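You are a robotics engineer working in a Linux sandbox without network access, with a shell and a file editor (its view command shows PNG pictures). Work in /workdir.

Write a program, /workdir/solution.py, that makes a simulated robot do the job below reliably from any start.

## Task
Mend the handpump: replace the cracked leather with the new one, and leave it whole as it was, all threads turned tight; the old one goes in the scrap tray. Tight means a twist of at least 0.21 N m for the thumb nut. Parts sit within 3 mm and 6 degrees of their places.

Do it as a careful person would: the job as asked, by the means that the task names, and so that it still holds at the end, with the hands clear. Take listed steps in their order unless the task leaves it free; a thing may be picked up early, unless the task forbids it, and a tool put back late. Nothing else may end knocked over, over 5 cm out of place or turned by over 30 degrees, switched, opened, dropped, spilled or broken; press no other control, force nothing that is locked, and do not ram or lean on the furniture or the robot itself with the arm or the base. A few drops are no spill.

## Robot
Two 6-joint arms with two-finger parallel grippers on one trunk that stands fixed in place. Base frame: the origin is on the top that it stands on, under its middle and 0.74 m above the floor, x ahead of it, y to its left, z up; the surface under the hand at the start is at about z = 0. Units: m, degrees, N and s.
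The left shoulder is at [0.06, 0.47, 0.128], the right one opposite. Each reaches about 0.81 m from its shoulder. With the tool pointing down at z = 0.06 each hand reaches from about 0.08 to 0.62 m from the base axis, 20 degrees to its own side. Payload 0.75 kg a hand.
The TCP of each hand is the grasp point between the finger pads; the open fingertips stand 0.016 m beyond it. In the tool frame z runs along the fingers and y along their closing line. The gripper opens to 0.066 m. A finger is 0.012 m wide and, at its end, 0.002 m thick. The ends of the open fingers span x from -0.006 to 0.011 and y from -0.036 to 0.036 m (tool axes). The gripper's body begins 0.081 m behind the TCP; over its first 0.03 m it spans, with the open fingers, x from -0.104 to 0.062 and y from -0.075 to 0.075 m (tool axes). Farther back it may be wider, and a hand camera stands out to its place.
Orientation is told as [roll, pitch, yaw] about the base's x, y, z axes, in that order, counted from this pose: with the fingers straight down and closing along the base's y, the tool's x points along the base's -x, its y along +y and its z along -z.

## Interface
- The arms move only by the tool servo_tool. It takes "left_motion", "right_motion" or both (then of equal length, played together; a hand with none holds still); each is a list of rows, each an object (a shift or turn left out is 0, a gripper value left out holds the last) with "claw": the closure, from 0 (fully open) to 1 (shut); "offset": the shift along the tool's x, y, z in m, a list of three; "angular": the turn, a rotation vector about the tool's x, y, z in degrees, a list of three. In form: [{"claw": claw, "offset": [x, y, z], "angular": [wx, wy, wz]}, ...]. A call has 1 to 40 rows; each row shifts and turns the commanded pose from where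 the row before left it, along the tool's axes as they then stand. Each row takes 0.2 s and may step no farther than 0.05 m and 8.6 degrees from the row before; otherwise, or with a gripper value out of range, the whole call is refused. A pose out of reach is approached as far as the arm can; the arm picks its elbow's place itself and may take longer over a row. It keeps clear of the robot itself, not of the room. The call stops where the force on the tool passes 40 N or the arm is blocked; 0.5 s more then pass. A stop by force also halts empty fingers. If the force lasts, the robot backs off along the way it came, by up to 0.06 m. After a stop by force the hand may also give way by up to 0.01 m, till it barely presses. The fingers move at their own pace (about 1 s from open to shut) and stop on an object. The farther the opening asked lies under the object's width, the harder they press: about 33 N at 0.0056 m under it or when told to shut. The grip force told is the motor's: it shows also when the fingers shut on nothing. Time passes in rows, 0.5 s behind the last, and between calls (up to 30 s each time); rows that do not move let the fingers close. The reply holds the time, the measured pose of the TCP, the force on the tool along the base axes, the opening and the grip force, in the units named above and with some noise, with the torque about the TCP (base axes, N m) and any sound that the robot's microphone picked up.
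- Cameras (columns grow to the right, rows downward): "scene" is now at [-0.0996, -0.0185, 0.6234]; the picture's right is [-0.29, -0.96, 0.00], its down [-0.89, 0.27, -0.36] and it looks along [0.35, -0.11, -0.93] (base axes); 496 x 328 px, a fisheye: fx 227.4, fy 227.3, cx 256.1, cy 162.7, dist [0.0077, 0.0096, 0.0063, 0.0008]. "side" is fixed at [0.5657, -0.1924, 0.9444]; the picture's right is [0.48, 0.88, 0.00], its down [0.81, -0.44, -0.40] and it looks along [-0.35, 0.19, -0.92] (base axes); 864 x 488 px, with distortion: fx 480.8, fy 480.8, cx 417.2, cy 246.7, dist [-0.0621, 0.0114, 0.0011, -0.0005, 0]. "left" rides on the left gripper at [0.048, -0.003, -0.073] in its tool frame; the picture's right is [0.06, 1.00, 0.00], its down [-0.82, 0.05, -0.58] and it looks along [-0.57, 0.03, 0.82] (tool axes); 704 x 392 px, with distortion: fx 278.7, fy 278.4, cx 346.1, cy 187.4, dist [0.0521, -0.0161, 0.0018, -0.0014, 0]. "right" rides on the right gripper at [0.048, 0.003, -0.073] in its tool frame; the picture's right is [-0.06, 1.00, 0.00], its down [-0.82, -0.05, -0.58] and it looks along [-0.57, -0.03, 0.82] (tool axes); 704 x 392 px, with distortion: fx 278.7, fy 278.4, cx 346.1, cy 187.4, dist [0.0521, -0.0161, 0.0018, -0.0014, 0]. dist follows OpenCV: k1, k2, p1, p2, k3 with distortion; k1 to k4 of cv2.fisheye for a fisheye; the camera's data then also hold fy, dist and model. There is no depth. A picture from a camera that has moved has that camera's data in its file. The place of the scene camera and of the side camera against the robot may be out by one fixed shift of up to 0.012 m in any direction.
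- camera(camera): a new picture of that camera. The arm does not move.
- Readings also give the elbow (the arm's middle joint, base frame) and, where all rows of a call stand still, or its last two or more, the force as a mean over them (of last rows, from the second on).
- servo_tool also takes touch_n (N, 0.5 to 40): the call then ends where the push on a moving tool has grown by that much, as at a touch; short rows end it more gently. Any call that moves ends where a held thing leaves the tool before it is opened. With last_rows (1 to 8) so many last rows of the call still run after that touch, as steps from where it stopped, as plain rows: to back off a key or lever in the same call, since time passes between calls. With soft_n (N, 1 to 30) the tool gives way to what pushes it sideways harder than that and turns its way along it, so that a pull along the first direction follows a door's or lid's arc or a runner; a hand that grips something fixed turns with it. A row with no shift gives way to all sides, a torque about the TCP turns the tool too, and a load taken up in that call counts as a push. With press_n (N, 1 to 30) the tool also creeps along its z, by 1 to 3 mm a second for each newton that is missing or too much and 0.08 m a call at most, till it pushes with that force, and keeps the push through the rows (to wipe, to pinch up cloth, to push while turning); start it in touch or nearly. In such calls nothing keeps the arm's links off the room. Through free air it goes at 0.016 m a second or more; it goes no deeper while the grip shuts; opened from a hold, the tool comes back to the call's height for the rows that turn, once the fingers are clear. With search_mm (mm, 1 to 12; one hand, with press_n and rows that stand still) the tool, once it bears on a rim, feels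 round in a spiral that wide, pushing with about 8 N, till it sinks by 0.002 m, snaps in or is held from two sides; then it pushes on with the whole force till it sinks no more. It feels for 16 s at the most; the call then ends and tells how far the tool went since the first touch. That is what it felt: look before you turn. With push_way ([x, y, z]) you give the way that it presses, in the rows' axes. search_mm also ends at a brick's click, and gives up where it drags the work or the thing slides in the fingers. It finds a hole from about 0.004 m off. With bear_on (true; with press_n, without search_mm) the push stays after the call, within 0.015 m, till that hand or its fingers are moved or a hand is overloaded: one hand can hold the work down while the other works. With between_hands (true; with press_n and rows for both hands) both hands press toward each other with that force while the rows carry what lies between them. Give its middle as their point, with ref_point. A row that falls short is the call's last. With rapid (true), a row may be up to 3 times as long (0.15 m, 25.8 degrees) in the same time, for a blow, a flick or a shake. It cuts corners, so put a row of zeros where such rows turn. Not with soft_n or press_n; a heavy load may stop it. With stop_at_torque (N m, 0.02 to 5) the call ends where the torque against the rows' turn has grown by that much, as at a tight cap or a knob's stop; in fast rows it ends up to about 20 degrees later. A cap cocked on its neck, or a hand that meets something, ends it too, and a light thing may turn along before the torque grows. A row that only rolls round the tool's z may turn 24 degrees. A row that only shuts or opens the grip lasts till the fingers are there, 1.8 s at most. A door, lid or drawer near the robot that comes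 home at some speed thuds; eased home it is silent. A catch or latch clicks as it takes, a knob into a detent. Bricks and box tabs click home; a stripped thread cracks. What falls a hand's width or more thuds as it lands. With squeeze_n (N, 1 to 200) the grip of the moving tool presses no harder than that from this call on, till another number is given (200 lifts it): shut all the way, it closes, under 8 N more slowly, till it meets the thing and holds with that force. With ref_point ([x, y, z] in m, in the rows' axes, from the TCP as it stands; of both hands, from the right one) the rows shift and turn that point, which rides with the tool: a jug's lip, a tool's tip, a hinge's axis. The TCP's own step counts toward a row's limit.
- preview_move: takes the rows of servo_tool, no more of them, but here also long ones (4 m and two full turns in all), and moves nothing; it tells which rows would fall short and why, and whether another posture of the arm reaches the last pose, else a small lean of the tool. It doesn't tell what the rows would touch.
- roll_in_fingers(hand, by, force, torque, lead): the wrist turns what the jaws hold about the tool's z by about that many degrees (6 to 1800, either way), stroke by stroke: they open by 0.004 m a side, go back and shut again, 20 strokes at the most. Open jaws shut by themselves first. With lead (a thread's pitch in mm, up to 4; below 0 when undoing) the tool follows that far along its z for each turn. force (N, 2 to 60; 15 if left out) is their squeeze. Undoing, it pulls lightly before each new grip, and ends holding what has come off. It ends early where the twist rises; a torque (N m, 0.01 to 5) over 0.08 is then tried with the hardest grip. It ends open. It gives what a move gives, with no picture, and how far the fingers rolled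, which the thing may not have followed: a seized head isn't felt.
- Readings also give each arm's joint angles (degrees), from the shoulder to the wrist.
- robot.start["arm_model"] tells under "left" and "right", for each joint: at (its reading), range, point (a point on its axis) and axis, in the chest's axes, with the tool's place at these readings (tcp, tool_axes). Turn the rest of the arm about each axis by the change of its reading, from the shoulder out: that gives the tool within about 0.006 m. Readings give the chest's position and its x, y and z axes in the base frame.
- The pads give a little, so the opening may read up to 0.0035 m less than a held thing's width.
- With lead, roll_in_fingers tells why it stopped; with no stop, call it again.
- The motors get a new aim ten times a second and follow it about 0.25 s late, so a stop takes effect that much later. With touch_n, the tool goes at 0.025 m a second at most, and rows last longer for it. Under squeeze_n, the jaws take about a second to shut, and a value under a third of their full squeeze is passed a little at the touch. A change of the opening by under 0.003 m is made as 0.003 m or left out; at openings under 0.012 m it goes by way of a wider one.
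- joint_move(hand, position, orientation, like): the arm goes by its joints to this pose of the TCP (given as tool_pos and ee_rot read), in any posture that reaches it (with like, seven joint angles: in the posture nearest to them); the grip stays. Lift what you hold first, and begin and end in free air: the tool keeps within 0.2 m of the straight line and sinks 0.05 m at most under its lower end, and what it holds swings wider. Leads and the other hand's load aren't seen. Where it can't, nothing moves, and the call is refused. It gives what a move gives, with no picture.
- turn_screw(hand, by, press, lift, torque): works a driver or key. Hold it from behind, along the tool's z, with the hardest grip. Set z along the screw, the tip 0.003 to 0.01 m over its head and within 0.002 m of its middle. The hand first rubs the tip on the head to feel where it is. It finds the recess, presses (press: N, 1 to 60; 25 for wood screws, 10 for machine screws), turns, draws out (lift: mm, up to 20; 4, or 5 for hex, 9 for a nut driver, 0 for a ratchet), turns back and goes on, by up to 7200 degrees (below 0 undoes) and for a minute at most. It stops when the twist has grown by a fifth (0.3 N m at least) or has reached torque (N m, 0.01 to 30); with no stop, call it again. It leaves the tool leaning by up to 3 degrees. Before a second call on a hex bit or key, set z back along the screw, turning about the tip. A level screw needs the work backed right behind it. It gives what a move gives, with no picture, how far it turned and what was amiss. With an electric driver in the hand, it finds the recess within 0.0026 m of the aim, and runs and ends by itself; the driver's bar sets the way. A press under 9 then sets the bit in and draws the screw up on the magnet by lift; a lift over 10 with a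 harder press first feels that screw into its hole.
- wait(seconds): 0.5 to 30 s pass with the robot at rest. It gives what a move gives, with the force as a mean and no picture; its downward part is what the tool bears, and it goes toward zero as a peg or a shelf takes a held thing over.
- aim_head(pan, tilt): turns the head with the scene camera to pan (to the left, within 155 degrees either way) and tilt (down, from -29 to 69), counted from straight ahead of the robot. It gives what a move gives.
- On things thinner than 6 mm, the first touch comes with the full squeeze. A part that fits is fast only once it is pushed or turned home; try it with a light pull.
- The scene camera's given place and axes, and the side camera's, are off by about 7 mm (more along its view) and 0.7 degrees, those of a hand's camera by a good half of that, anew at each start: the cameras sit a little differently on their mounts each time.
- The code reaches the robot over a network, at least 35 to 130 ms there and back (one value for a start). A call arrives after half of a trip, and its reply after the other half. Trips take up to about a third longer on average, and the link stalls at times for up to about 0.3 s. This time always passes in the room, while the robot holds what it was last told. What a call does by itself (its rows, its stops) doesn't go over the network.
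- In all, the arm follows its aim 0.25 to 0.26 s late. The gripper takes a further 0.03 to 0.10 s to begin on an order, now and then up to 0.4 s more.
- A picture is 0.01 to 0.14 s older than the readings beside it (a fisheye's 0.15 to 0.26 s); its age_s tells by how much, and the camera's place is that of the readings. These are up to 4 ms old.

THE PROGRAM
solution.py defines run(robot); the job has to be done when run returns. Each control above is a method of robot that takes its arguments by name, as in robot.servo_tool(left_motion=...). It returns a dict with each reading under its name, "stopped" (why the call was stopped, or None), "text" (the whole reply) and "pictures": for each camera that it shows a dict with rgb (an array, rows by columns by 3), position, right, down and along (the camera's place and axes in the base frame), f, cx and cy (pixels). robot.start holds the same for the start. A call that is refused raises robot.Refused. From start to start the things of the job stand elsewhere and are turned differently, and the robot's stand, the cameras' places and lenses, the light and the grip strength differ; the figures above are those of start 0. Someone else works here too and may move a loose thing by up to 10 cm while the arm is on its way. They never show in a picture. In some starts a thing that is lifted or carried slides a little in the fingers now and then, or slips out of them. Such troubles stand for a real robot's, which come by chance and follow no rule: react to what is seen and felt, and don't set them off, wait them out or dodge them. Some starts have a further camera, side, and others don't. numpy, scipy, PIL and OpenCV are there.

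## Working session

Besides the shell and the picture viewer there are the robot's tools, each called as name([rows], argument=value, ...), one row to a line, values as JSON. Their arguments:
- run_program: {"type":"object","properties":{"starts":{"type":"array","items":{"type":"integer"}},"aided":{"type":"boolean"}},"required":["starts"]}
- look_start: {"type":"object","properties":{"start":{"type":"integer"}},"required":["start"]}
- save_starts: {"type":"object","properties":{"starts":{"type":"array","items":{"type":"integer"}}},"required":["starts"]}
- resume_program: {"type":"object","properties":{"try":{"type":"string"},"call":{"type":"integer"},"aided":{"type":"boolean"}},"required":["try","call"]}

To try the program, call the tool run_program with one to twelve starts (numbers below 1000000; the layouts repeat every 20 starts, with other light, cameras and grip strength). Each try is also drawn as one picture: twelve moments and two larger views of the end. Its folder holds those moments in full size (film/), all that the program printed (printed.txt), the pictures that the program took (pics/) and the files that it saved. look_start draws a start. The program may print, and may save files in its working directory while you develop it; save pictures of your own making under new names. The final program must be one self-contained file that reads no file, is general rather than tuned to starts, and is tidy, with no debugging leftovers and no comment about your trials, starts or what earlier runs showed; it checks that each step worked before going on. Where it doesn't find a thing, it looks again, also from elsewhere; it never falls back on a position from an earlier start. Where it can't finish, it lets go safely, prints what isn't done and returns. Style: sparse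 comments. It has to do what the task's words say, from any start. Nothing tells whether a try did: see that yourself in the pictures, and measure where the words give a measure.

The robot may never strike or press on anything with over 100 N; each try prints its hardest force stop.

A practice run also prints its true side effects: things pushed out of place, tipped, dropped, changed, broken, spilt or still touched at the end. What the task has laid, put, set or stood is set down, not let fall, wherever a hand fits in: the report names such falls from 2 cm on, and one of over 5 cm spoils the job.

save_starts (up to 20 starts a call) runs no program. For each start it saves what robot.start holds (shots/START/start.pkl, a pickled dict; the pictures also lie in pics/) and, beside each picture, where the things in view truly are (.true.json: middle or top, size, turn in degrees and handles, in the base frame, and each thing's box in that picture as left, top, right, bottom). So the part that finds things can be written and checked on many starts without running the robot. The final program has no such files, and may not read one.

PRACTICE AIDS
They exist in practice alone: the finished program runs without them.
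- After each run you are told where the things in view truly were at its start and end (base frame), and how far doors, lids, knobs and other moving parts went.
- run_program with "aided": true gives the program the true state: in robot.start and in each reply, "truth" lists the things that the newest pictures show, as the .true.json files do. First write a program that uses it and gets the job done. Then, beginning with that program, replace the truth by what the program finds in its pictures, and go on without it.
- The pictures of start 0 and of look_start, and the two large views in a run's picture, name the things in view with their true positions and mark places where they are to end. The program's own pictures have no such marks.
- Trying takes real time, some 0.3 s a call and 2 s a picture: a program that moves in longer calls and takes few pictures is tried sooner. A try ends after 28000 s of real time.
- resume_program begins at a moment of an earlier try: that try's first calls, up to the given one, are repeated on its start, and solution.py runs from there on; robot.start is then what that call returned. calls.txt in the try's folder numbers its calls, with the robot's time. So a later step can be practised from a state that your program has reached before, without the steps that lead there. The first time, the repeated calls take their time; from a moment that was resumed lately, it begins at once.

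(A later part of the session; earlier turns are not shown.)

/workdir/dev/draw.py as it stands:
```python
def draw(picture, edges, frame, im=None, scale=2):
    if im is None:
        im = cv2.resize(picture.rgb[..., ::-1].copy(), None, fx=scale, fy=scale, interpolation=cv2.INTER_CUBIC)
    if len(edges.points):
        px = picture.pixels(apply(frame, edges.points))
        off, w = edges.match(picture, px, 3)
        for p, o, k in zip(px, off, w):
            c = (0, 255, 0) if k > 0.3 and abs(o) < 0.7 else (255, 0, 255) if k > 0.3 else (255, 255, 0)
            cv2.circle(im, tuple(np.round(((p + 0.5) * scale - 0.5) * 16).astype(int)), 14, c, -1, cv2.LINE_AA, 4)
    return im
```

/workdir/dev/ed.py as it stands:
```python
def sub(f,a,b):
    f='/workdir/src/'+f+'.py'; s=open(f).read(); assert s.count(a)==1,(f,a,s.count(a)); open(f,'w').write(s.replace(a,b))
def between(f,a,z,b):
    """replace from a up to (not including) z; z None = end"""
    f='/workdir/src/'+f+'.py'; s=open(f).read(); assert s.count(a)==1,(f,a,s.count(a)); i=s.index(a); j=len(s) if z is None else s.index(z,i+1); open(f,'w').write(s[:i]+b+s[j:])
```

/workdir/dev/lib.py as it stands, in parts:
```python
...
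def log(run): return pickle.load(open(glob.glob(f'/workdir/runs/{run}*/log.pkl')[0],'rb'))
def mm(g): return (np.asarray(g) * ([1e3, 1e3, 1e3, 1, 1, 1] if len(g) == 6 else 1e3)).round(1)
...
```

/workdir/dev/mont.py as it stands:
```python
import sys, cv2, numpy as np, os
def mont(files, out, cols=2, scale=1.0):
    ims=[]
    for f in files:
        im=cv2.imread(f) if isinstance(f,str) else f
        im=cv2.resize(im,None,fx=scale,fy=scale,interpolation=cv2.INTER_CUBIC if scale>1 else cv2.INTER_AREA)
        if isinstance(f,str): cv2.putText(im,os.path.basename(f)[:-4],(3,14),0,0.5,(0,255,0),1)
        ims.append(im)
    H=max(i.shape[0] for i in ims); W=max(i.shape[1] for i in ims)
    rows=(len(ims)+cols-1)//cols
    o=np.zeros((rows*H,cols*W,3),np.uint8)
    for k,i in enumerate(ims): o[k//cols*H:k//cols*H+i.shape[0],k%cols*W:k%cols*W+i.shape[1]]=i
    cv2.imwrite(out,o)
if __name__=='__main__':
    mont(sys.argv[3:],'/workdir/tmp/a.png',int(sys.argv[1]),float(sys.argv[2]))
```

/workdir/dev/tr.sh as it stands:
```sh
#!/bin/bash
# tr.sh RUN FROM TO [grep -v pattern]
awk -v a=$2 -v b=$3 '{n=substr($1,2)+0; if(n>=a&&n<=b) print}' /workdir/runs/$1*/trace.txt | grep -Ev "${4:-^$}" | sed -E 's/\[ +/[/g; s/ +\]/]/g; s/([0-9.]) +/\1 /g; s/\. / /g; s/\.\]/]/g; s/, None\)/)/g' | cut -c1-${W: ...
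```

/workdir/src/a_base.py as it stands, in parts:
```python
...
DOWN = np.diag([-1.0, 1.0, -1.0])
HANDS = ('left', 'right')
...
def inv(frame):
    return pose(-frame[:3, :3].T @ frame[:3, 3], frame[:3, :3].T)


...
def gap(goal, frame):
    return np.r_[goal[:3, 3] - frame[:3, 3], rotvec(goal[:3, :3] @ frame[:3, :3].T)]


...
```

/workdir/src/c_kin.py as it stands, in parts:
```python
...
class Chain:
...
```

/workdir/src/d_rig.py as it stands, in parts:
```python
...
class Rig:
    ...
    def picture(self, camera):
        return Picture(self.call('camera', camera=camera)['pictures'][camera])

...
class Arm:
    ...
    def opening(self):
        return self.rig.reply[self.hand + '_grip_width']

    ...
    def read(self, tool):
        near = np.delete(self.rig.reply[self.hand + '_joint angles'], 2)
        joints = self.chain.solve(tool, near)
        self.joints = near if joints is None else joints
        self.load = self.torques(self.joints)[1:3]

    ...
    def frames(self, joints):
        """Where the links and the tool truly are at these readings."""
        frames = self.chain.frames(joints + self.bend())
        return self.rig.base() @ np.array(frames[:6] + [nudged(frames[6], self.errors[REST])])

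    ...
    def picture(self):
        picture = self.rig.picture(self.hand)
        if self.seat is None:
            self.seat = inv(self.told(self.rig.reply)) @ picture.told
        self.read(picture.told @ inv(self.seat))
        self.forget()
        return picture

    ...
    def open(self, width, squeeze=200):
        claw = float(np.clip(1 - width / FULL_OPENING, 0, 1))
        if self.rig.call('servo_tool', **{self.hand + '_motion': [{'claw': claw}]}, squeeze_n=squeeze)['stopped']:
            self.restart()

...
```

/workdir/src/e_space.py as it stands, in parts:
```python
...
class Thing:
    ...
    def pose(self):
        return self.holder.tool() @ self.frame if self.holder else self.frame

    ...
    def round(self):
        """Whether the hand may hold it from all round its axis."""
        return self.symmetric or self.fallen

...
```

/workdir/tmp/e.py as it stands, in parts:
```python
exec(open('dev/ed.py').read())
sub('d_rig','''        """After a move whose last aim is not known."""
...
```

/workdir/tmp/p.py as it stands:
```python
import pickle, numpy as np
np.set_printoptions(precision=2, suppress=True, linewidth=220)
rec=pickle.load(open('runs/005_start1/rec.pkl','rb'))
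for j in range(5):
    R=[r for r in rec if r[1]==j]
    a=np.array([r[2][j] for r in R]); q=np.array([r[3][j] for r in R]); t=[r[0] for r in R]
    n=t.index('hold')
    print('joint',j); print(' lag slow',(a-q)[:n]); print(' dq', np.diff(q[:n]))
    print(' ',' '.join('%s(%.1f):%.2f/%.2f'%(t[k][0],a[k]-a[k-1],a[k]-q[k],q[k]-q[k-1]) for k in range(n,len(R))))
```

```bash
cd /workdir; W=230 dev/tr.sh 028_start111 295 316 'learn' | head -30; echo; W=260 dev/tr.sh 028_start113 535 600 'open' | head -70
```

```text
#295 settle 1 [0.7 0.6 0.7 -0 0 -0.3]
#296 fit barrel s0.66 n174 u0.2 d [-0.1 -0 0.1 -0 0.1 0] at [-0.2 0 30] tilt 0.1 T(-22, 0, 30)
#296 fit barrel s0.66 n174 u0.1 d [-0.2 -0 0.1 -0 0.1 0] at [-0.2 0 30] tilt 0.1 T(-22, 0, 30)
#298 settle 2 [-0.8 -0.2 -1 0 0 0.2]
#299 open 0 F[0.9, -0.6, 0.3] T[-0.06, -0.1, -0.02] w17.0 g33
#308 !! servo_tool stopped in row 5 (left hand): the held thing left the tool; the commanded pose is now the measured one
#308 push h/lag/side/F -50.9/-1.9/1.2/-5 -44.8/-0.8/0.4/-5 -39.8/-0.8/0.2/-5 -35.5/-1.5/0.8/-5 -29.5/-0.5/0.9/-5 -24.3/-0.3/1.0/-3 -18.9/0.1/0.8/-5 -13.0/0.9/0.7/-5
#308 TROUBLE the barrel slipped out of the fingers
#308 TROUBLE the barrel slipped out of the fingers
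#308 carry barrel aside t=511
#308 seek barrel t=511
#308 scan barrel  1 t=511
#310 drive left 2 [-60.4 -4.5 321.4] miss [-0.5 -0.1 0.6] q [75 11 59 -2 112 80] bias [-0 0.01 0.11 0.12] drag [0.96 0.39]
#311 open 0.066 F[0.1, 0.1, 1.0] T[0.15, 0.05, 0.02] w66.0 g0
#312 fit barrel s0.24 n52 u3.0 d [-8.3 -1.7 -0.8 -0.8 -3.1 -1.3] at [-8.4 -2.6 77] tilt 3.2 T(-22, 0, 30)
#312 fit barrel s0.15 n11 u0.5 d [-1 0.1 -0.1 -0.1 0 3.4] at [16.4 -114.2 28.8] tilt 88.4 T(-22, 0, 30)
#314 drive left 2 [14.3 315.4 323.3] miss [1.2 0.9 -1.8] q [16 -30 99 0 110 16] bias [0.09 0.12 0.02 0.07] drag [0.92 0.45]

#540 settle 6 [-0 0.5 -0.5 -0 -0.2 -0]
#541 fit new leather s0.87 n84 u0.1 d [-0 -0 0 0.1 -0 0] at [0.3 2.1 67.4] tilt 0.4 T(0, 2, 67)1
#541 learn camera s0.84 n179 u0.4 [-0 0 -0.2 -0 -0 -0] 
#544 settle 3 [-0.2 0.4 -0.4 -0.1 -0 0]
#545 fit new leather s0.86 n84 u0.0 d [0 -0 -0 0 -0 0.1] at [0.5 2.1 67.2] tilt 0.5 T(0, 2, 67)1
#545 learn camera s0.84 n180 u0.4 [-0 -0.1 0 -0 -0 -0] 
#557 settle 12 [-0.7 0.4 -1.8 0.1 0.3 0.1]
#558 fit new leather s0.89 n88 u0.0 d [-0 0 -0 0 0 0] at [1 1.8 69.2] tilt 0.7 T(1, 2, 69)
#558 learn camera s0.85 n188 u0.7 [-0.2 0 -0.1 -0 -0 -0] 
#561 settle 3 [0.5 0.3 -0.6 0 0.4 -0]
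#562 fit new leather s0.87 n88 u0.0 d [0 -0 0 -0 -0 0] at [-0 2.1 67.7] tilt 0.7 T(0, 2, 67)
#562 learn camera s0.86 n187 u0.6 [0.1 -0.2 0 0 -0 0] 
#571 dip 9 left 3.2 at [0.7 2.1 64.2] F[1.9, 4.6, 14.5] T[-0.31, 0.13, 0.02] w43.1 g18
#572 !! servo_tool the right tool went since the first touch: [-0.0003, 0.003, -0.0082] | stopped in row 2 (right hand): it sank and bears again, or is held from two sides; the commanded pose is now the measured one
#572 feel_in at [0.4 5.5 55.5] F[-1.3, -1.2, -1.1] T[-0.01, 0.05, -0.01] w43.1 g18
#575 push h/lag/side/F 18.0/2.5/3.9/8 17.7/4.1/4.0/8 17.6/6.1/4.0/15
#576 TROUBLE the new leather does not go down into its place
#576 TROUBLE the new leather does not go down into its place
#577 carry new leather [0 0 42] 0.022 t=898
#577 put right new leather [0 0 42] 0.022 t=898
#578 drive right 1 [-3.4 3.3 91.9] miss [0.2 -0.2 0.6] q [60 43 50 1 90 -77] bias [-0.22 -0.1 -0.02 -0.33] drag [1.07 0.41]
#579 fit new leather s0.02 n5 u0.2 d [-0.1 -0.1 -0.1 0 0.1 0] at [0.3 2.6 76.7] tilt 0.2 T(-1, 3, 57)57
#579 fit new leather s0.39 n22 u3.0 d [-9.5 0.5 -5.1 -0.5 18.2 0.6] at [-6.7 8.8 81.7] tilt 18.4 T(-1, 3, 57)57
#579 learn camera s0.88 n282 u0.7 [-0.4 -0.3 0.1 0 0 -0] 
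#588 !! servo_tool stopped in row 2 (right hand): the force on the tool passed its limit at 40 N (the readings are from after the stop); the commanded pose is now the measured one
#588 TROUBLE the right arm was stopped (stopped in row 2 (right hand): the force on the tool passed its limit at 40 N (the readings are from after the stop); the commanded pose is now the measured one)
#588 TROUBLE the right arm was stopped (stopped in row 2 (right hand): the force on the tool passed its limit at 40 N (the readings are from after the stop); the commanded pose is now the measured one)
#589 carry new leather [0 0 42] 0.022 t=912
#589 put right new leather aside 0.0 t=912
#594 drive right 5 [-123.9 -192.1 44.9] miss [-2.7 3.7 -0.9] q [51 -0 131 25 47 -89] bias [0.05 0.09 -0.32 -0.02] drag [0.92 0.32]
#595 fit new leather s0.12 n19 u0.2 d [-0.3 0 -0.2 -0.1 -0.1 0] at [-127.2 -182 36.9] tilt 0.7 T(-123, -192, 14)39
#595 fit new leather s0.27 n34 u3.5 d [9.5 0 5.6 -2.6 29.8 2.2] at [-123.2 -188.3 28.2] tilt 30.0 T(-123, -192, 14)39
#595 learn camera s0.35 n27 u1.2 [-0.1 -0.8 -1.1 -0.1 0.1 -0] NO
#596 fit new leather s0.12 n19 u0.2 d [-0.2 0 -0.1 -0.1 0.1 0.1] at [-127.3 -182 36.8] tilt 0.7 T(-123, -192, 14)39
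#596 fit new leather s0.25 n32 u3.4 d [9.3 0.1 5.8 -2 29.9 1.6] at [-123.4 -188.1 28.2] tilt 30.0 T(-123, -192, 14)39
#596 learn camera s0.35 n27 u1.2 [-0 -0.9 -1.1 -0.1 0.1 -0] NO
#596 TROUBLE the new leather is not seen where it should be
#596 TROUBLE the new leather is not seen where it should be
#596 carry new leather [0 0 42] 0.022 t=926
#596 put right new leather aside 0.0 t=926
#598 drive right 2 [-124.6 -190.8 41.1] miss [-2.6 1.7 2.1] q [51 0 131 25 47 -89] bias [-0.12 0.09 -0.29 -0.02] drag [0.82 0.32]
#599 fit new leather s0.11 n18 u0.2 d [-0.2 0 -0.1 -0.1 0.1 0] at [-128.8 -182.1 33.3] tilt 0.3 T(-125, -192, 10)39
#599 fit new leather s0.10 n3 u1.3 d [-0.7 0 -0.5 -4.1 10.5 4.6] at [-129 -181.8 33.8] tilt 11.9 T(-125, -192, 10)39
#599 learn camera s0.34 n20 u1.1 [0 -0.8 -0.9 -0.1 0 -0] NO
#600 fit new leather s0.10 n19 u0.2 d [-0.2 0 -0.1 -0.1 0.1 0] at [-128.8 -181.9 33.4] tilt 0.3 T(-125, -192, 10)39
#600 fit new leather s0.11 n4 u1.3 d [-0.9 -0 -0.6 -4 10.4 4.5] at [-129 -181.5 34.1] tilt 11.7 T(-125, -192, 10)39
#600 learn camera s0.34 n19 u1.1 [0 -0.9 -1 -0.1 0.1 -0] NO
#600 TROUBLE the new leather is not seen where it should be
#600 TROUBLE the new leather is not seen where it should be
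#600 carry new leather [0 0 42] 0.022 t=929
#600 put right new leather aside 0.0 t=929
```

```bash
cd /workdir; W=200 dev/tr.sh 028_start113 500 541 'open|push' | head -60
```

```text
#500 learn camera s0.47 n24 u0.4 [-0 -0.1 -0.2 -0 0 0] NO
#500 fit new leather s0.86 n69 u0.2 d [0 0.2 0.3 -0 -0.1 -0.1] at [-25.1 -221.9 20.1] tilt 0.1 T(-25, -222, 20)
#501 settle 1 [0.2 0.6 1.2 -0 0.2 -0.4]
#502 learn camera s0.36 n12 u0.3 [-0 -0.2 -0.2 -0 -0 0] NO
#502 fit new leather s0.85 n84 u0.1 d [0 -0.3 0.1 0 -0 -0] at [-25 -222.2 20.3] tilt 0.0 T(-25, -222, 20)
#503 settle 1 [-0.5 0.1 0 -0.1 0.4 -0.1]
#512 fit new leather s0.95 n107 u0.6 d [0.2 -0.4 0.1 0 0.5 -0] at [-23.6 -221.5 55.6] tilt 0.3 T(-24, -221, 56)
#512 learn camera s0.53 n53 u0.3 [0.2 0.1 -0.1 -0 -0 0] 
#512 put right new leather [0 0 42] 0.022 t=813
#518 drive right 6 [-3 4 95] miss [-0.4 -1.2 -3.3] q [60 42 51 1 89 -77] bias [0.37 0.06 -0.05 -0.09] drag [1.09 0.24]
#519 fit new leather s0.92 n92 u0.1 d [-0 -0 0 0.1 -0.1 0] at [-0 2.9 79.6] tilt 0.4 T(0, 2, 80)1
#519 learn camera s0.88 n205 u1.3 [-0.2 -1.3 0.3 0 0 0] 
#522 settle 3 [-0.2 0.6 0.9 -0.3 0.1 -0]
#523 fit new leather s0.93 n92 u0.0 d [0 0 -0 0 0 -0] at [0.7 1.7 76.2] tilt 0.5 T(0, 2, 76)1
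#523 learn camera s0.87 n200 u1.0 [-0.4 0 -0 0 -0 0] 
#526 settle 3 [-0.3 0.2 -1 -0.1 -0.1 0.1]
#527 fit new leather s0.92 n90 u0.0 d [0 0 -0 -0 0 0.1] at [0.3 1.9 71.8] tilt 0.1 T(0, 2, 72)
#527 learn camera s0.85 n189 u0.7 [0.1 0.1 0.2 0 -0 -0] 
#528 settle 1 [-0.4 0.1 -1 0 -0.2 0]
#529 fit new leather s0.86 n83 u0.0 d [0 -0 -0 -0 0 0] at [0.6 2.2 68.2] tilt 0.3 T(0, 2, 68)
#529 learn camera s0.84 n181 u0.7 [-0.1 -0.2 -0.2 -0 -0 0] 
#533 settle 4 [0 -0.5 0.3 0.3 -0.5 0]
#534 fit new leather s0.87 n84 u0.0 d [0 0 -0 -0.1 0 0] at [-0 3 66.6] tilt 0.3 T(0, 3, 67)1
#534 learn camera s0.86 n183 u0.8 [-0.1 -0.2 0.3 0 -0 0] 
#540 settle 6 [-0 0.5 -0.5 -0 -0.2 -0]
#541 fit new leather s0.87 n84 u0.1 d [-0 -0 0 0.1 -0 0] at [0.3 2.1 67.4] tilt 0.4 T(0, 2, 67)1
#541 learn camera s0.84 n179 u0.4 [-0 0 -0.2 -0 -0 -0] 
```

```bash
cd /workdir; for s in 110 112 114 115 116 117 118 119; do echo $s; grep -B4 " dip " runs/028_start$s/trace.txt | grep -E "fit (new|weight|left|right)|dip" | awk '/fit/{l=$0} /dip/{print l}' | sed -E 's/ +/ /g; s/ d \[[^]]*\]//' | cut -c1-110; done
```

```text
110
#543 fit new leather s0.95 n88 u0.1 at [ 0.1 0.5 67.7] tilt 0.6 T(0, 0, 67)1
#628 fit weight s0.53 n56 u0.0 at [ 0.5 -0.8 65.7] tilt 0.9 T(0, -1, 65)1
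#628 fit weight s0.53 n56 u0.0 at [ 0.5 -0.8 65.7] tilt 0.9 T(0, -1, 65)1
#760 fit left thumb nut s0.59 n64 u0.2 at [ -0.6 63.7 161.7] tilt 0.6 T(-1, 64, 163)1 T(-147, -155, 0)
#898 fit right thumb nut s0.51 n54 u0.1 at [ 0.5 -63.8 163.6] tilt 0.4 T(0, 64, 143) T(0, -64, 164)2
112
#519 fit new leather s0.85 n78 u0.0 at [ 1.1 1.2 67.1] tilt 0.8 T(1, 1, 67)1
#600 fit weight s0.65 n67 u0.1 at [ 0.9 1.9 66.7] tilt 0.3 T(1, 2, 67)1
#600 fit weight s0.65 n67 u0.1 at [ 0.9 1.9 66.7] tilt 0.3 T(1, 2, 67)1
#743 fit left thumb nut s0.71 n69 u0.1 at [ 0.2 63.7 161.9] tilt 0.7 T(0, 64, 163)1 T(-159, -100, 0)
#880 fit right thumb nut s0.68 n71 u0.1 at [ 1.2 -62.3 162.7] tilt 1.5 T(0, 64, 143) T(1, -63, 163)1
114
#480 fit new leather s0.90 n109 u0.1 at [ 0.4 -0.7 65.9] tilt 0.1 T(0, -1, 65)1
#544 fit weight s0.54 n55 u0.0 at [-0.3 -0.9 66. ] tilt 0.3 T(0, -1, 66)
#544 fit weight s0.54 n55 u0.0 at [-0.3 -0.9 66. ] tilt 0.3 T(0, -1, 66)
#687 fit left thumb nut s0.73 n80 u0.1 at [ -0.8 64. 162.7] tilt 1.4 T(-1, 64, 163)1 T(170, 204, 0)
#824 fit right thumb nut s0.76 n84 u0.1 at [ -0.6 -64.1 163. ] tilt 0.9 T(0, 64, 143) T(0, -64, 164)
115
#464 fit new leather s0.85 n79 u0.0 at [ 0.6 -0.7 66.2] tilt 0.4 T(0, -1, 66)
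#520 fit weight s0.57 n62 u0.1 at [ 0.1 -0.6 66.4] tilt 0.5 T(0, 0, 67)
#520 fit weight s0.57 n62 u0.1 at [ 0.1 -0.6 66.4] tilt 0.5 T(0, 0, 67)
#634 fit left thumb nut s0.64 n67 u0.1 at [ -0.3 64.1 161.9] tilt 0.7 T(0, 65, 163)1 T(183, 166, 0)
#753 fit right thumb nut s0.71 n75 u0.1 at [ 0.1 -64.1 160.1] tilt 0.3 T(0, 64, 142) T(0, -64, 160)1
116
#528 fit new leather s0.93 n99 u0.1 at [ 0. -0.6 67. ] tilt 0.9 T(0, -1, 67)1
#584 fit weight s0.69 n69 u0.0 at [-0.2 -0.4 66.8] tilt 0.6 T(0, 0, 67)1
#584 fit weight s0.69 n69 u0.0 at [-0.2 -0.4 66.8] tilt 0.6 T(0, 0, 67)1
#725 fit left thumb nut s0.65 n65 u0.1 at [ -0.2 64.3 160.9] tilt 0.5 T(-1, 64, 162)1 T(153, 78, 0)
#853 fit right thumb nut s0.70 n69 u0.1 at [ -0.1 -63.7 161. ] tilt 0.5 T(0, 64, 142) T(0, -64, 161)
117
#496 fit new leather s0.76 n72 u0.1 at [ 0.1 -1.4 66.8] tilt 0.7 T(0, -1, 66)
#566 fit weight s0.60 n60 u0.1 at [ 0.3 -0.6 67.1] tilt 0.4 T(0, -1, 67)
#566 fit weight s0.60 n60 u0.1 at [ 0.3 -0.6 67.1] tilt 0.4 T(0, -1, 67)
#715 fit left thumb nut s0.72 n75 u0.1 at [ -0.6 64.2 161.6] tilt 0.6 T(-1, 64, 162)1 T(142, 82, 0)
#824 fit right thumb nut s0.63 n65 u0.0 at [ 0.4 -63.5 163.1] tilt 0.5 T(0, 64, 143) T(0, -64, 163)2
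118
#518 fit new leather s0.85 n96 u0.0 at [ 0.4 1. 67.1] tilt 0.1 T(0, 1, 67)
#593 fit weight s0.60 n63 u0.0 at [ 1. -0.6 66.8] tilt 0.7 T(1, 0, 67)
#593 fit weight s0.60 n63 u0.0 at [ 1. -0.6 66.8] tilt 0.7 T(1, 0, 67)
#718 fit left thumb nut s0.57 n60 u0.2 at [ -0.6 64.6 162.5] tilt 1.5 T(0, 64, 163)1 T(37, 207, 0)
#852 fit right thumb nut s0.60 n63 u0.1 at [ 0.1 -63.9 163.8] tilt 0.5 T(0, 64, 143) T(0, -64, 165)1
119
#510 fit new leather s0.91 n100 u0.0 at [-1.4 -1.1 65.7] tilt 0.2 T(-1, -1, 66)1
#580 fit weight s0.44 n47 u0.0 at [ 0.4 -0. 66.9] tilt 0.3 T(0, -1, 67)
#580 fit weight s0.44 n47 u0.0 at [ 0.4 -0. 66.9] tilt 0.3 T(0, -1, 67)
#728 fit left thumb nut s0.44 n47 u0.0 at [ 0.3 64.2 161.5] tilt 0.8 T(-1, 63, 163)1 T(-159, -102, 0)
#844 fit right thumb nut s0.48 n52 u0.1 at [ -0.5 -63.9 162.5] tilt 1.4 T(0, 64, 143) T(-2, -65, 164)1
```

```bash
cd /workdir; cat > tmp/q3.py <<'E'
exec(open('/workdir/dev/lib.py').read())
L=log('028_start113'); h='right'
def told(r): return pose(r[h+'_tool_pos'],Rotation.from_euler('xyz',r[h+'_ee_rot'],degrees=True).as_matrix()@DOWN)
def cam(r):
    s=r['pictures'][h]; return pose(s['position'],Rotation.from_matrix(np.array([s['right'],s['down'],s['along']]).T).as_matrix())
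first=[r for n,kw,r in L if n=='camera' and kw['camera']==h][0]; seat=inv(told(first))@cam(first)
for k in range(524,546):
    n,kw,r=L[k]
    print(k+1,n,r['clock'],mm(r[h+'_tool_pos']),r[h+'_ee_rot'],np.delete(r[h+'_joint angles'],2),mm(gap(cam(r)@inv(seat),told(r))) if n=='camera' else '')
E
python3 tmp/q3.py
```

```text
Traceback (most recent call last):
  File "/workdir/tmp/q3.py", line 6, in <module>
    first=[r for n,kw,r in L if n=='camera' and kw['camera']==h][0]; seat=inv(told(first))@cam(first)
                                                                              ~~~~^^^^^^^
  File "/workdir/tmp/q3.py", line 3, in told
    def told(r): return pose(r[h+'_tool_pos'],Rotation.from_euler('xyz',r[h+'_ee_rot'],degrees=True).as_matrix()@DOWN)
                             ~^^^^^^^^^^^^^^^
KeyError: 'right_tool_pos'
```

```bash
cd /workdir; cat > tmp/q3.py <<'E'
exec(open('/workdir/dev/lib.py').read())
for run in sys.argv[1:]:
  L=log(run)
  for h in HANDS:
    def told(r): return pose(r[h+'_tool_pos'],Rotation.from_euler('xyz',r[h+'_ee_rot'],degrees=True).as_matrix()@DOWN)
    def cam(r):
        s=r['pictures'][h]; return pose(s['position'],Rotation.from_matrix(np.array([s['right'],s['down'],s['along']]).T).as_matrix())
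    S=[]
    for k,(n,kw,r) in enumerate(L):
        if h+'_tool_pos' in r: last=r
        if n=='camera' and kw['camera']==h: S.append(inv(told(last))@cam(r))
    G=np.array([mm(gap(s,S[0])) for s in S])
    print(run[-3:],h[0],'first',mm(S[0][:3,3]),'median gap',np.median(G,0),'second',G[1],'mad',np.median(np.abs(G-np.median(G,0)),0)[:3],'p90',np.percentile(np.abs(G-np.median(G,0)),90,axis=0)[:3].round(1))
E
python3 tmp/q3.py 028_start11{0,2,3,4,5,6,7,8,9}; python3 - <<'E'
import pickle
L=pickle.load(open('/workdir/runs/028_start113/log.pkl','rb'))
r=[r for n,kw,r in L if n=='camera'][0]; print(r.keys()); print(r['text'][:600]); print(r['pictures'])
E
```

```text
110 l first [ 47.6  -3.2 -73.1] median gap [ 0.1  0.1  0.2 -0.1  0.   0. ] second [ 0.1  0.   0.5 -0.  -0.  -0. ] mad [0.2 0.2 0.1] p90 [0.4 0.5 0.3]
110 r first [ 47.5   3.6 -73.4] median gap [-0.1 -0.3  0.   0.   0.   0. ] second [-0.1  0.  -0.1 -0.  -0.1  0. ] mad [0.55 0.3  0.1 ] p90 [0.9 1.2 0.2]
112 l first [ 47.5  -3.1 -73.1] median gap [ 0.15  0.15  0.3   0.   -0.1   0.  ] second [ 0.3  0.   0.1  0.1 -0.1 -0. ] mad [0.25 0.25 0.1 ] p90 [0.5 0.5 0.3]
112 r first [ 47.2   3.5 -73.5] median gap [ 0.3 -1.2  0.1  0.  -0.2  0. ] second [ 0.4 -0.1 -0.1 -0.  -0.  -0. ] mad [0.2 0.4 0.1] p90 [1.1 1.3 0.3]
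113 l first [ 47.4  -3.3 -73. ] median gap [0.2 0.6 0.2 0.1 0.1 0. ] second [-0.2  0.1  0.6  0.   0.  -0.1] mad [0.2 0.3 0.1] p90 [0.5 0.6 0.2]
113 r first [ 48.1   3.9 -73.4] median gap [-1.3 -1.2  0.1  0.1  0.   0. ] second [ 0.3 -0.5 -0.  -0.  -0.  -0. ] mad [0.2  0.25 0.1 ] p90 [1.6 1.1 0.4]
114 l first [ 48.5  -3.  -72.8] median gap [-0.7  0.1  0.   0.   0.   0. ] second [-0.4 -0.2  0.2 -0.1 -0.1 -0.1] mad [0.2 0.3 0.1] p90 [0.5 0.6 0.3]
114 r first [ 46.3   2.3 -72.3] median gap [ 0.2 -0.2 -0.2  0.   0.   0. ] second [ 0.1 -0.  -0.2  0.  -0.   0. ] mad [0.2 0.2 0.1] p90 [0.8 1.6 0.2]
115 l first [ 48.2  -3.1 -73. ] median gap [-0.4  0.1  0.1  0.   0.   0. ] second [ 0.1  0.1  0.3 -0.1 -0.  -0. ] mad [0.2 0.2 0.1] p90 [0.4 0.6 0.3]
115 r first [ 46.8   2.6 -73.4] median gap [ 0.4 -0.3  0.   0.1  0.   0. ] second [ 0.1  0.4 -0.1  0.   0.1  0. ] mad [0.3 0.3 0.1] p90 [0.8 1.3 0.4]
116 l first [ 47.6  -2.5 -73. ] median gap [ 0.2 -0.2  0.1 -0.1  0.   0. ] second [ 0.4 -0.1  0.3 -0.1 -0.   0. ] mad [0.2 0.2 0.1] p90 [0.4 0.5 0.3]
116 r first [ 49.2   2.2 -72.2] median gap [ 0.3  0.3 -0.2 -0.1  0.   0. ] second [-0.3  0.2 -0.2 -0.   0.1 -0. ] mad [0.3 0.1 0.1] p90 [0.8 0.3 0.3]
117 l first [ 48.3  -3.1 -72.9] median gap [-0.5  0.1  0.  -0.1  0.   0. ] second [-0.1  0.  -0.3 -0.1  0.   0. ] mad [0.2 0.2 0.1] p90 [0.5 0.6 0.3]
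117 r first [ 46.7   2.6 -73.7] median gap [ 0.3 -0.5  0.2 -0.1  0.   0. ] second [ 0.2  0.3  0.5 -0.   0.  -0. ] mad [0.2 0.3 0.1] p90 [0.4 0.8 0.3]
118 l first [ 47.6  -3.3 -73. ] median gap [ 0.   0.4  0.1 -0.1  0.   0. ] second [ 0.2  0.4 -0.  -0.  -0.1 -0.1] mad [0.2 0.2 0.1] p90 [0.4 0.5 0.3]
118 r first [ 47.6   3.5 -73.3] median gap [ 0.1 -1.  -0.1 -0.1  0.   0. ] second [ 0.2  0.2 -0.1 -0.  -0.  -0.1] mad [0.5 0.4 0.1] p90 [0.8 1.  0.3]
119 l first [ 48.1  -2.6 -73. ] median gap [-0.3  0.   0.1 -0.1  0.   0. ] second [-0.3  0.1  0.  -0.   0.   0.1] mad [0.2 0.2 0.1] p90 [0.5 0.5 0.3]
119 r first [ 48.5   2.3 -73.3] median gap [-0.6  0.6 -0.2 -0.1  0.1  0. ] second [-0.1 -0.6 -0.2 -0.1  0.   0. ] mad [0.6 0.7 0.1] p90 [1.  1.1 0.3]
dict_keys(['stopped', 'text', 'taken', 'truth', 'pictures'])
taken
{'left': {'position': array([0.2539, 0.4674, 0.3991]), 'right': array([-0.0586,  0.9983,  0.    ]), 'down': array([0.8213, 0.0483, 0.5685]), 'along': array([ 0.5676,  0.0333, -0.8226]), 'f': 278.7, 'cx': 346.1, 'cy': 187.4, 'fy': 278.4, 'dist': array([ 0.0521, -0.0161,  0.0018, -0.0014,  0.    ]), 'model': 'radial', 'age_s': 0.033}}
```

```bash
cd /workdir; cat > tmp/q4.py <<'E'
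exec(open('/workdir/dev/lib.py').read())
L=log(sys.argv[1]); h=sys.argv[2]
def told(r): return pose(r[h+'_tool_pos'],Rotation.from_euler('xyz',r[h+'_ee_rot'],degrees=True).as_matrix()@DOWN)
def cam(r):
    s=r['pictures'][h]; return pose(s['position'],Rotation.from_matrix(np.array([s['right'],s['down'],s['along']]).T).as_matrix())
S0=None; out=[]
for k,(n,kw,r) in enumerate(L):
    if h+'_tool_pos' in r: last=r
    if n=='camera' and kw['camera']==h:
        S=inv(told(last))@cam(r)
        if S0 is None: S0=S
        d=mm(gap(cam(r)@inv(S0),told(last)))
        out.append('%d tool%s base%s w%.0f q6=%.0f'%(k+1,mm(gap(S,S0)[:3]),d[:3],1e3*last[h+'_grip_width'],last[h+'_joint angles'][6]))
for i in range(0,len(out),int(sys.argv[3])): print(re.sub(' +',' ',out[i]))
E
sed -i '1a import re' tmp/q4.py; python3 tmp/q4.py 028_start113 right 2
```

```text
9 tool[0. 0. 0.] base[ 0. 0. -0.] w66 q6=50
17 tool[-0.8 -0.1 -0.2] base[0.7 0.4 0.4] w66 q6=21
34 tool[-0.4 0.2 -0.1] base[0.3 0.3 0.1] w66 q6=25
39 tool[-0.1 -0. -0.1] base[ 0.2 -0. 0.1] w66 q6=17
200 tool[ 0.2 -1.7 -0.2] base[-1.6 0.9 0.1] w46 q6=164
219 tool[ 0.3 -1.7 -0.4] base[-1.7 1. 0.3] w46 q6=164
239 tool[ 0.4 -1.7 0. ] base[-1.7 1. -0. ] w46 q6=164
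257 tool[ 0.6 -1.5 0. ] base[-1.3 1.1 -0.1] w46 q6=164
280 tool[ 0.5 -1.8 0. ] base[-1.6 1.1 -0.1] w46 q6=164
302 tool[-1.6 -0.7 -0.1] base[0.4 1.7 0.2] w46 q6=-52
315 tool[-1.4 -0.9 0.2] base[ 0.6 1.7 -0. ] w29 q6=-52
324 tool[-1.5 -0.9 0.1] base[ 0.5 1.8 -0. ] w29 q6=-35
442 tool[-1.3 -1.3 -0.3] base[0. 2. 0.2] w54 q6=-76
447 tool[-1.2 -1.4 0. ] base[ 0.1 1.9 -0.1] w54 q6=-76
468 tool[ 0.3 -0.1 0.2] base[-0.1 0. -0.1] w42 q6=32
473 tool[ 0.1 -0.4 -0. ] base[-0.1 -0.4 0.1] w42 q6=26
489 tool[ 0.1 -0.1 -0.1] base[ 0. -0.2 0.2] w66 q6=20
497 tool[-0.1 -0.1 0.1] base[ 0.2 -0.1 -0. ] w54 q6=32
502 tool[-0.3 -0.1 -0.2] base[ 0.3 -0.2 0.2] w54 q6=31
519 tool[-1.4 -1.2 0. ] base[-0. 2. -0.1] w43 q6=-77
527 tool[-1.3 -1.3 0.1] base[ 0. 2. -0.1] w43 q6=-77
534 tool[-1.5 -1.4 0. ] base[-0. 2.1 -0.1] w43 q6=-77
545 tool[-1.3 -1.5 0.1] base[ 0.1 2.1 -0.1] w43 q6=-77
562 tool[-1.3 -1.5 -0.1] base[0.1 2.1 0. ] w43 q6=-76
595 tool[-1.6 -1.5 0.3] base[0.5 2.2 0.2] w43 q6=-89
599 tool[-1.5 -1.1 0.3] base[0.2 1.9 0.2] w43 q6=-89
603 tool[-1.5 -1.1 0.1] base[0.3 1.9 0.3] w43 q6=-88
607 tool[-1.4 -1.3 0.7] base[ 0.4 2. -0.4] w43 q6=-88
611 tool[-1.4 -1.2 0.3] base[0.3 1.9 0.2] w43 q6=-89
615 tool[-1.6 -1.1 0.4] base[0.2 2. 0.1] w43 q6=-88
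619 tool[-1.5 -1.1 0. ] base[0.3 1.8 0.4] w43 q6=-88
623 tool[-1.4 -1.2 -0. ] base[0.4 1.9 0.4] w43 q6=-88
627 tool[-1.5 -1.3 0.2] base[0.4 2. 0.3] w43 q6=-88
631 tool[-1.5 -1.1 0.4] base[0.2 2. 0. ] w43 q6=-88
635 tool[-1.5 -1.4 0.4] base[0.4 2.1 0. ] w43 q6=-88
639 tool[-1.5 -1.3 0.1] base[0.4 2. 0.3] w43 q6=-88
```

```bash
cd /workdir; cat > tmp/q5.py <<'E'
exec(open('/workdir/dev/lib.py').read())
for run in sys.argv[1:]:
  L=log(run); s=int(run.split('start')[1])%20; start=pickle.load(open(f'/workdir/shots/{s}/start.pkl','rb'))
  for h in HANDS:
    ch=Chain(start,h)
    def told(r): return pose(r[h+'_tool_pos'],Rotation.from_euler('xyz',r[h+'_ee_rot'],degrees=True).as_matrix()@DOWN)
    A,B,A2,B2,A3,B3=[],[],[],[],[],[]
    for k,(n,kw,r) in enumerate(L):
        if h+'_tool_pos' in r: last=r
        if n=='camera' and kw['camera']==h:
            T=told(last); c=r['pictures'][h]['position']; F=ch.frames(np.delete(last[h+'_joint angles'],2))
            A.append(np.c_[T[:3,:3],np.eye(3)]); B.append(c-T[:3,3])
            A2.append(np.c_[T[:3,:3],F[4][:3,:3]]); B2.append(T[:3,3]-F[6][:3,3]); B3.append(c-F[6][:3,3])
    def fit(A,B):
        A,B=np.vstack(A),np.hstack(B); x=np.linalg.lstsq(np.vstack([A,np.c_[np.zeros((3,3)),.3*np.eye(3)]]),np.r_[B,0,0,0],rcond=None)[0]; return '%s %s rms %.2f'%(mm(x[:3]),mm(x[3:]),1e3*(A@x-B).std())
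    print(run[-3:],h[0],'| cam-tool base:',fit(A,B),'| link5:',fit(A2,B),'| tool-FK',fit(A,B2),'| cam-FK',fit(A,B3))
E
python3 tmp/q5.py 028_start11{0,2,3,6,9} | sed -E 's/ +/ /g'
```

```text
110 l | cam-tool base: [ 47.7 -2.9 -73.1] [ 0.1 -0.3 -0.2] rms 0.18 | link5: [ 47.8 -2.9 -72.9] [-0.3 -0.1 0. ] rms 0.18 | tool-FK [-0.1 0. 0.5] [-0.1 -0.5 0.7] rms 0.25 | cam-FK [ 47.7 -2.8 -72.6] [-0. -0.8 0.5] rms 0.26
110 r | cam-tool base: [ 47.7 2.8 -72.9] [0.4 0.8 0.4] rms 0.16 | link5: [ 47.7 2.8 -73.3] [-0.9 0. -0. ] rms 0.19 | tool-FK [-0.1 0. -0.2] [-0.1 -0.4 0.2] rms 0.26 | cam-FK [ 47.7 2.8 -73.1] [0.3 0.4 0.6] rms 0.27
112 l | cam-tool base: [ 47.7 -2.8 -72.9] [ 0.1 -0.4 -0.2] rms 0.18 | link5: [ 47.7 -2.9 -72.8] [-0.3 -0.1 -0. ] rms 0.19 | tool-FK [-0. -0. 0.3] [-0.1 -0.1 0.3] rms 0.25 | cam-FK [ 47.7 -2.9 -72.6] [ 0. -0.4 0.1] rms 0.25
112 r | cam-tool base: [ 47.7 2.8 -73.3] [0.4 0.8 0.1] rms 0.16 | link5: [ 47.8 2.8 -73.4] [-0.9 0. 0. ] rms 0.19 | tool-FK [-0.1 0. 0. ] [ 0.1 0. -0. ] rms 0.27 | cam-FK [ 47.6 2.9 -73.3] [0.5 0.8 0.1] rms 0.26
113 l | cam-tool base: [ 47.8 -2.8 -72.8] [ 0.4 -0.3 0. ] rms 0.16 | link5: [ 47.8 -2.8 -72.8] [-0.4 0.1 -0. ] rms 0.18 | tool-FK [-0.1 -0. -0.1] [-0.2 -0. 0.1] rms 0.27 | cam-FK [ 47.7 -2.9 -72.9] [ 0.2 -0.3 0.1] rms 0.27
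113 r | cam-tool base: [ 47.7 2.8 -72.9] [-0.4 1. 0.5] rms 0.15 | link5: [ 47.7 2.8 -73.3] [-0.4 1. -0. ] rms 0.24 | tool-FK [-0.1 -0.1 -0.4] [-0.2 0.1 -0.2] rms 0.23 | cam-FK [ 47.6 2.8 -73.3] [-0.6 1. 0.4] rms 0.25
116 l | cam-tool base: [ 47.7 -2.8 -72.8] [-0.2 0.2 0.1] rms 0.18 | link5: [ 47.7 -2.8 -72.8] [ 0.3 -0.1 -0.1] rms 0.19 | tool-FK [-0.1 0. 0.3] [0.1 0.1 0.5] rms 0.24 | cam-FK [ 47.7 -2.8 -72.5] [-0.1 0.3 0.5] rms 0.28
116 r | cam-tool base: [ 49.1 3. -72.5] [ 0.1 -0.7 -0.2] rms 0.16 | link5: [ 49.1 3. -72.4] [ 0.5 -0.4 -0. ] rms 0.20 | tool-FK [-0. 0. -0.2] [0.2 0.3 0. ] rms 0.20 | cam-FK [ 49.1 3. -72.7] [ 0.3 -0.4 -0.2] rms 0.22
119 l | cam-tool base: [ 47.7 -2.9 -73.1] [-0. 0.4 -0.3] rms 0.17 | link5: [ 47.7 -2.9 -72.8] [ 0.3 0.2 -0. ] rms 0.18 | tool-FK [-0.1 0. -0.4] [ 0.1 -0.1 -0.2] rms 0.24 | cam-FK [ 47.6 -2.9 -73.5] [ 0.1 0.2 -0.5] rms 0.27
119 r | cam-tool base: [ 47.7 2.9 -73.1] [-0.6 -0.7 0.3] rms 0.17 | link5: [ 47.7 2.9 -73.4] [ 0.9 0.2 -0. ] rms 0.20 | tool-FK [-0.1 0. 0.5] [ 0. -0.1 0.5] rms 0.25 | cam-FK [ 47.7 2.9 -72.6] [-0.6 -0.8 0.9] rms 0.26
```

```bash
cd /workdir; python3 - <<'E'
exec(open('dev/ed.py').read())
sub('d_rig',"""        self.read(picture.told @ inv(self.seat))
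""","")
E
W=330 dev/tr.sh 028_start110 345 392 'open|learn' | grep -v "fit barrel.*u2\.[0-9] d \[[^ ]* [^ ]* -[89]" | awk '{k=$1 $2; if(k!=p) print; p=k}' | head -30; echo; W=220 dev/tr.sh 028_start112 950 968 'learn' | head -30
```

```text
#351 push h/lag/side/F -48.7/0.3/0.9/-4 -47.2/-3.5/0.6/-3 -37.0/1.6/1.1/-6 -31.1/0.9/0.7/-6 -27.4/-1.3/0.9/-5 -19.4/1.7/0.7/-4 -20.1/-5.7/1.6/-6 -8.8/0.6/1.2/-2 -2.5/1.3/1.0/-6 -2.4/-5.0/2.1/-6 6.8/-0.7/1.5/-6
#352 fit barrel s0.78 n222 u1.1 d [-1.3 -0.4 0.3 0.1 -0.5 -0.2] at [4 -0.2 90.4] tilt 0.6 T(-18, -2, 90)1
#352 put left barrel aside 0.0 t=572
#356 drive left 4 [71.7 246.2 175.7] miss [-0.6 1.3 5.4] q [30 1 99 -6 73 29] bias [-0.32 -0.08 -0.01 0.17] drag [1.16 0.37]
#357 fit barrel s0.28 n97 u1.3 d [0.5 0 1.8 -0 -0.1 0.1] at [68.5 248.5 26.8] tilt 0.7 T(52, 254, 21)6
#358 settle 1 [0.4 1.4 0.3 -0.2 -0.3 0.1]
#359 fit barrel s0.32 n114 u0.3 d [0.4 0.1 -0.1 -0 0.2 0] at [68.1 247.1 11.7] tilt 0.6 T(54, 252, -2)5
#362 push h/lag/side/F 18.3/0.7/1.3/-1 16.6/1.1/1.1/6 16.6/3.0/1.8/11
#363 TROUBLE the barrel does not go down into its place
#363 carry barrel aside t=603
#363 put left barrel aside 0.0 t=603
#365 drive left 2 [73.1 247.2 177.2] miss [-0.5 -0.1 -1.2] q [30 -0 101 -7 71 30] bias [-0.41 0.13 -0.02 -0.04] drag [1.11 0.41]
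#366 fit barrel s0.33 n117 u0.3 d [0.3 0.1 -0.2 -0 0.1 0] at [70.2 247.6 36.3] tilt 0.1 T(56, 253, 23)5
#367 settle 1 [0.1 -0.7 0.5 0.1 0 -0.3]
#368 fit barrel s0.34 n124 u0.3 d [0.3 0.1 0.1 -0.1 0.1 0] at [69.3 248.5 11.3] tilt 0.1 T(56, 254, -3)5
#371 push h/lag/side/F 16.7/-0.5/0.3/4 16.6/1.9/1.6/10 16.6/3.8/2.4/12
#372 TROUBLE the barrel does not go down into its place
#372 carry barrel aside t=625
#372 put left barrel aside 0.0 t=625
#374 drive left 2 [73 246.7 176.6] miss [-0.7 0.4 -0.5] q [30 -1 102 -7 70 30] bias [-0.37 0.05 -0.08 0.11] drag [1.13 0.37]
#375 fit barrel s0.32 n111 u0.4 d [0.5 -0 -0.1 0 -0 0.1] at [70.3 246.7 35.3] tilt 0.3 T(55, 252, 23)5
#376 settle 1 [0.9 0.8 -1.1 0 -0.2 0.1]
#377 fit barrel s0.35 n123 u0.2 d [0.2 0.1 0.1 -0 0.1 0] at [68.2 246.9 12.6] tilt 0.4 T(55, 252, 0)5
#380 push h/lag/side/F 16.8/-1.8/0.2/1 16.4/1.6/1.3/6 16.3/3.5/2.4/11
#381 TROUBLE the barrel does not go down into its place
#381 carry barrel aside t=646
#381 put left barrel aside 0.0 t=646
#383 drive left 2 [73.8 247.6 176.4] miss [-1.4 -0.4 -0.1] q [30 -1 102 -8 68 31] bias [-0.36 0.14 -0.17 0.07] drag [1.13 0.41]
#384 fit barrel s0.30 n101 u0.5 d [0.8 0 0.1 -0 0 -0] at [70.7 247.8 34.5] tilt 0.2 T(55, 253, 23)5
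#386 settle 2 [0.3 0.3 -0.2 -0.1 -0.2 0.1]

#950 twist 132 -> 131.1 aim 131.7 F[-4.7, -8.0, 1.2] T[-0.27, 0.28, -0.03] w28.2 g33 None
#951 open 0.046 F[-3.4, -6.2, -2.1] T[-0.12, 0.07, 0.0] w46.2 g0
#952 settle 1 [-0.3 -0.5 0.7 0.2 -0.2 -0.1]
#953 twist 110 -> 110.5 aim 110.0 F[2.1, 4.6, -0.6] T[-0.07, 0.09, -0.03] w46.2 g0 None
#954 settle 1 [-0.9 1.1 3.2 0.1 0.2 0.1]
#954 tighten right thumb nut 75 t=1576
#955 open 0.046 F[-2.0, -3.6, -3.8] T[0.13, -0.03, 0.05] w46.2 g0
#957 drive right 2 [1.4 -63.6 203.5] miss [-1.5 -0.2 -2.6] q [62 21 65 -2 94 110] bias [0.08 -0.13 -0.01 -0.04] drag [1.21 0.36]
#958 fit right thumb nut s0.69 n53 u0.5 d [-0 -0 -1 0.1 0 -0] at [-0.1 -63.9 142.8] tilt 0.1 T(0, 64, 143) T(0, -64, 143)
#958 fit right thumb nut s0.73 n56 u0.4 d [0 -0.2 -1.6 0.2 0.4 -0.1] at [-0 -64 142.2] tilt 0.4 T(0, 64, 143) T(0, -64, 143)
#960 settle 2 [-0.3 0.3 0.4 0.3 0.2 -0.3]
#961 settle 1 [-0.2 -1 1.5 -0.1 0.3 -0.1]
#962 open 0.046 F[0.7, 1.6, 2.8] T[-0.08, 0.05, -0.02] w46.2 g0
#962 settle 0 [-0.2 -1 1.8 -0 0.2 -0.1]
#963 !! servo_tool stopped in row 13 (right hand): the torque grew by the amount asked; the commanded pose is now the measured one
#963 twist -165 -> -118.5 aim -118.5 F[1.2, -0.3, -0.5] T[0.11, -0.07, 0.03] w46.2 g0 stopped in row 13 (right hand): the torque grew by the amount asked; the commanded pose is now the measured one
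#964 TROUBLE the right hand met something at the right thumb nut
#965 tighten right thumb nut 75 t=1590
#966 open 0.046 F[0.3, -0.5, -4.2] T[0.15, -0.04, -0.06] w46.2 g0
#967 drive right 1 [-0.6 -63.6 197.4] miss [0.6 -0.4 1.8] q [62 21 66 -1 94 -110] bias [-0.08 0.09 -0.02 0.04] drag [1.26 0.48]
#968 fit right thumb nut s0.73 n58 u0.3 d [-0 0.1 0.4 -0 -0 0] at [-0.1 -63.9 142.6] tilt 0.0 T(0, 64, 143) T(0, -64, 143)
```

```bash
cd /workdir; W=170 dev/tr.sh 028_start110 357 359 'open|learn' | head -16; W=170 dev/tr.sh 028_start110 386 400 'open|learn' | awk '{k=$1 $2; if(k!=p) print; p=k}' | head; cat dev/p.py | head -20; D=1 python3 dev/p.py 028_start110 2 1 352 359
```

```text
#357 fit barrel s0.28 n97 u1.3 d [0.5 0 1.8 -0 -0.1 0.1] at [68.5 248.5 26.8] tilt 0.7 T(52, 254, 21)6
#357 fit barrel s0.33 n116 u1.7 d [2.2 0.3 -6.4 0.1 0.6 0.4] at [65.5 248.7 34.7] tilt 1.3 T(52, 254, 21)6
#357 fit barrel s0.33 n116 u1.7 d [2.2 0.3 -6.4 0.1 0.6 0.4] at [65.5 248.7 34.7] tilt 1.3 T(52, 254, 21)6
#357 fit barrel s0.22 n108 u0.8 d [2.8 0 -0.2 1.3 2.3 1.2] at [65.8 248.5 18.5] tilt 3.0 T(52, 254, 21)6
#357 fit barrel s0.24 n103 u2.0 d [0.9 0 -7.8 0.8 2.2 0.7] at [66.3 248.5 16.3] tilt 2.9 T(52, 254, 21)6
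#357 fit barrel s0.24 n90 u1.2 d [3.9 0.2 -1.1 2 4.9 0.9] at [64.3 248.9 -0.7] tilt 5.8 T(52, 254, 21)6
#357 fit barrel s0.24 n93 u1.2 d [3.2 0 -2.1 2.9 5.6 1.2] at [64.8 248.7 -9.7] tilt 6.7 T(52, 254, 21)6
#358 settle 1 [0.4 1.4 0.3 -0.2 -0.3 0.1]
#359 fit barrel s0.32 n114 u0.3 d [0.4 0.1 -0.1 -0 0.2 0] at [68.1 247.1 11.7] tilt 0.6 T(54, 252, -2)5
#359 fit barrel s0.33 n120 u0.5 d [1.8 0.3 -0.3 -0.1 0.9 0.1] at [66.7 247.3 11.7] tilt 1.3 T(54, 252, -2)5
#359 fit barrel s0.33 n120 u0.5 d [1.8 0.3 -0.3 -0.1 0.9 0.1] at [66.7 247.3 11.7] tilt 1.3 T(54, 252, -2)5
#359 fit barrel s0.33 n120 u2.5 d [0 0.6 -9.6 -0.3 0.9 0.1] at [66.7 247.6 11.2] tilt 1.4 T(54, 252, -2)5
#359 fit barrel s0.28 n108 u1.0 d [1.8 0 -3.5 1 3.2 0.4] at [66 247.1 -5.1] tilt 3.6 T(54, 252, -2)5
#359 fit barrel s0.22 n109 u2.7 d [-2.3 -0.4 -10.5 0.7 2.3 0.8] at [68.8 246.6 -7.5] tilt 2.7 T(54, 252, -2)5
#359 fit barrel s0.24 n94 u0.7 d [1.1 0.2 -0.5 2.1 5.2 0.7] at [67.1 247.4 -28] tilt 5.8 T(54, 252, -2)5
#386 settle 2 [0.3 0.3 -0.2 -0.1 -0.2 0.1]
#387 fit barrel s0.35 n121 u0.3 d [0.4 0.1 0.1 -0.1 0.2 0] at [68.4 247.6 12.1] tilt 0.4 T(55, 252, 1)4
#392 push h/lag/side/F 20.4/2.4/1.1/-0 16.1/0.1/0.3/1 15.5/1.5/0.2/4 15.4/3.4/1.3/7 15.3/5.3/3.2/13
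#396 fit barrel s0.93 n208 u6.0 d [-1.5 11.2 -9.3 0.3 0.1 0.3] at [73.5 258.3 -1.6] tilt 0.3 T(57, 257, 0)
#397 carry weight aside t=676
#397 plan aside ('left', 'lean 0', array([-69.9, 186.5,   0]))
#397 take weight left [1.5 -2.6 27.5] t=676
exec(open('/workdir/dev/lib.py').read())
# p.py RUN COLS SCALE k[:crop]...   (env D=1 draws the model)
run,cols,scale=sys.argv[1],int(sys.argv[2]),float(sys.argv[3]); ims=[]
SH={'pump':BASE,'barrel':barrel_shape(0),'left thumb nut':NUT,'right thumb nut':NUT,'weight':WEIGHT,'cracked leather':leather_shape('cracked'),'new leather':leather_shape('leather'),'peg board':PEG_BOARD,'scrap tray':TRAY,'leaflet':LEAFLET,'mug':MUG}
for a in sys.argv[4:]:
    r=run
    if '/' in a: r,a=a.split('/')
    k,*crop=a.split(':'); pic,dev=shot(r,int(k))
    im=cv2.resize(pic.rgb[...,::-1].copy(),None,fx=2,fy=2,interpolation=cv2.INTER_CUBIC)
    if os.environ.get('D') and dev:
        B=[(SH[n],inv(dev['cam'])@p) for n,p,lost,_,_ in dev['things'] if not lost]+[(finger_shape(dev['opening']),inv(dev['mount']))]
        for i,(S,f) in enumerate(B[:-1]): im=draw(pic,Edges(pic,S,f,B[:i]+B[i+1:]),f,im)
    if crop: x0,y0,x1,y1=[2*int(c) for c in crop]; im=im[y0:y1,x0:x1].copy()
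    im=cv2.resize(im,None,fx=scale/2,fy=scale/2,interpolation=cv2.INTER_AREA); cv2.putText(im,k,(3,14),0,0.5,(0,255,0),1); ims.append(im)
mont(ims,'/workdir/tmp/a.png',cols,1.0)
```

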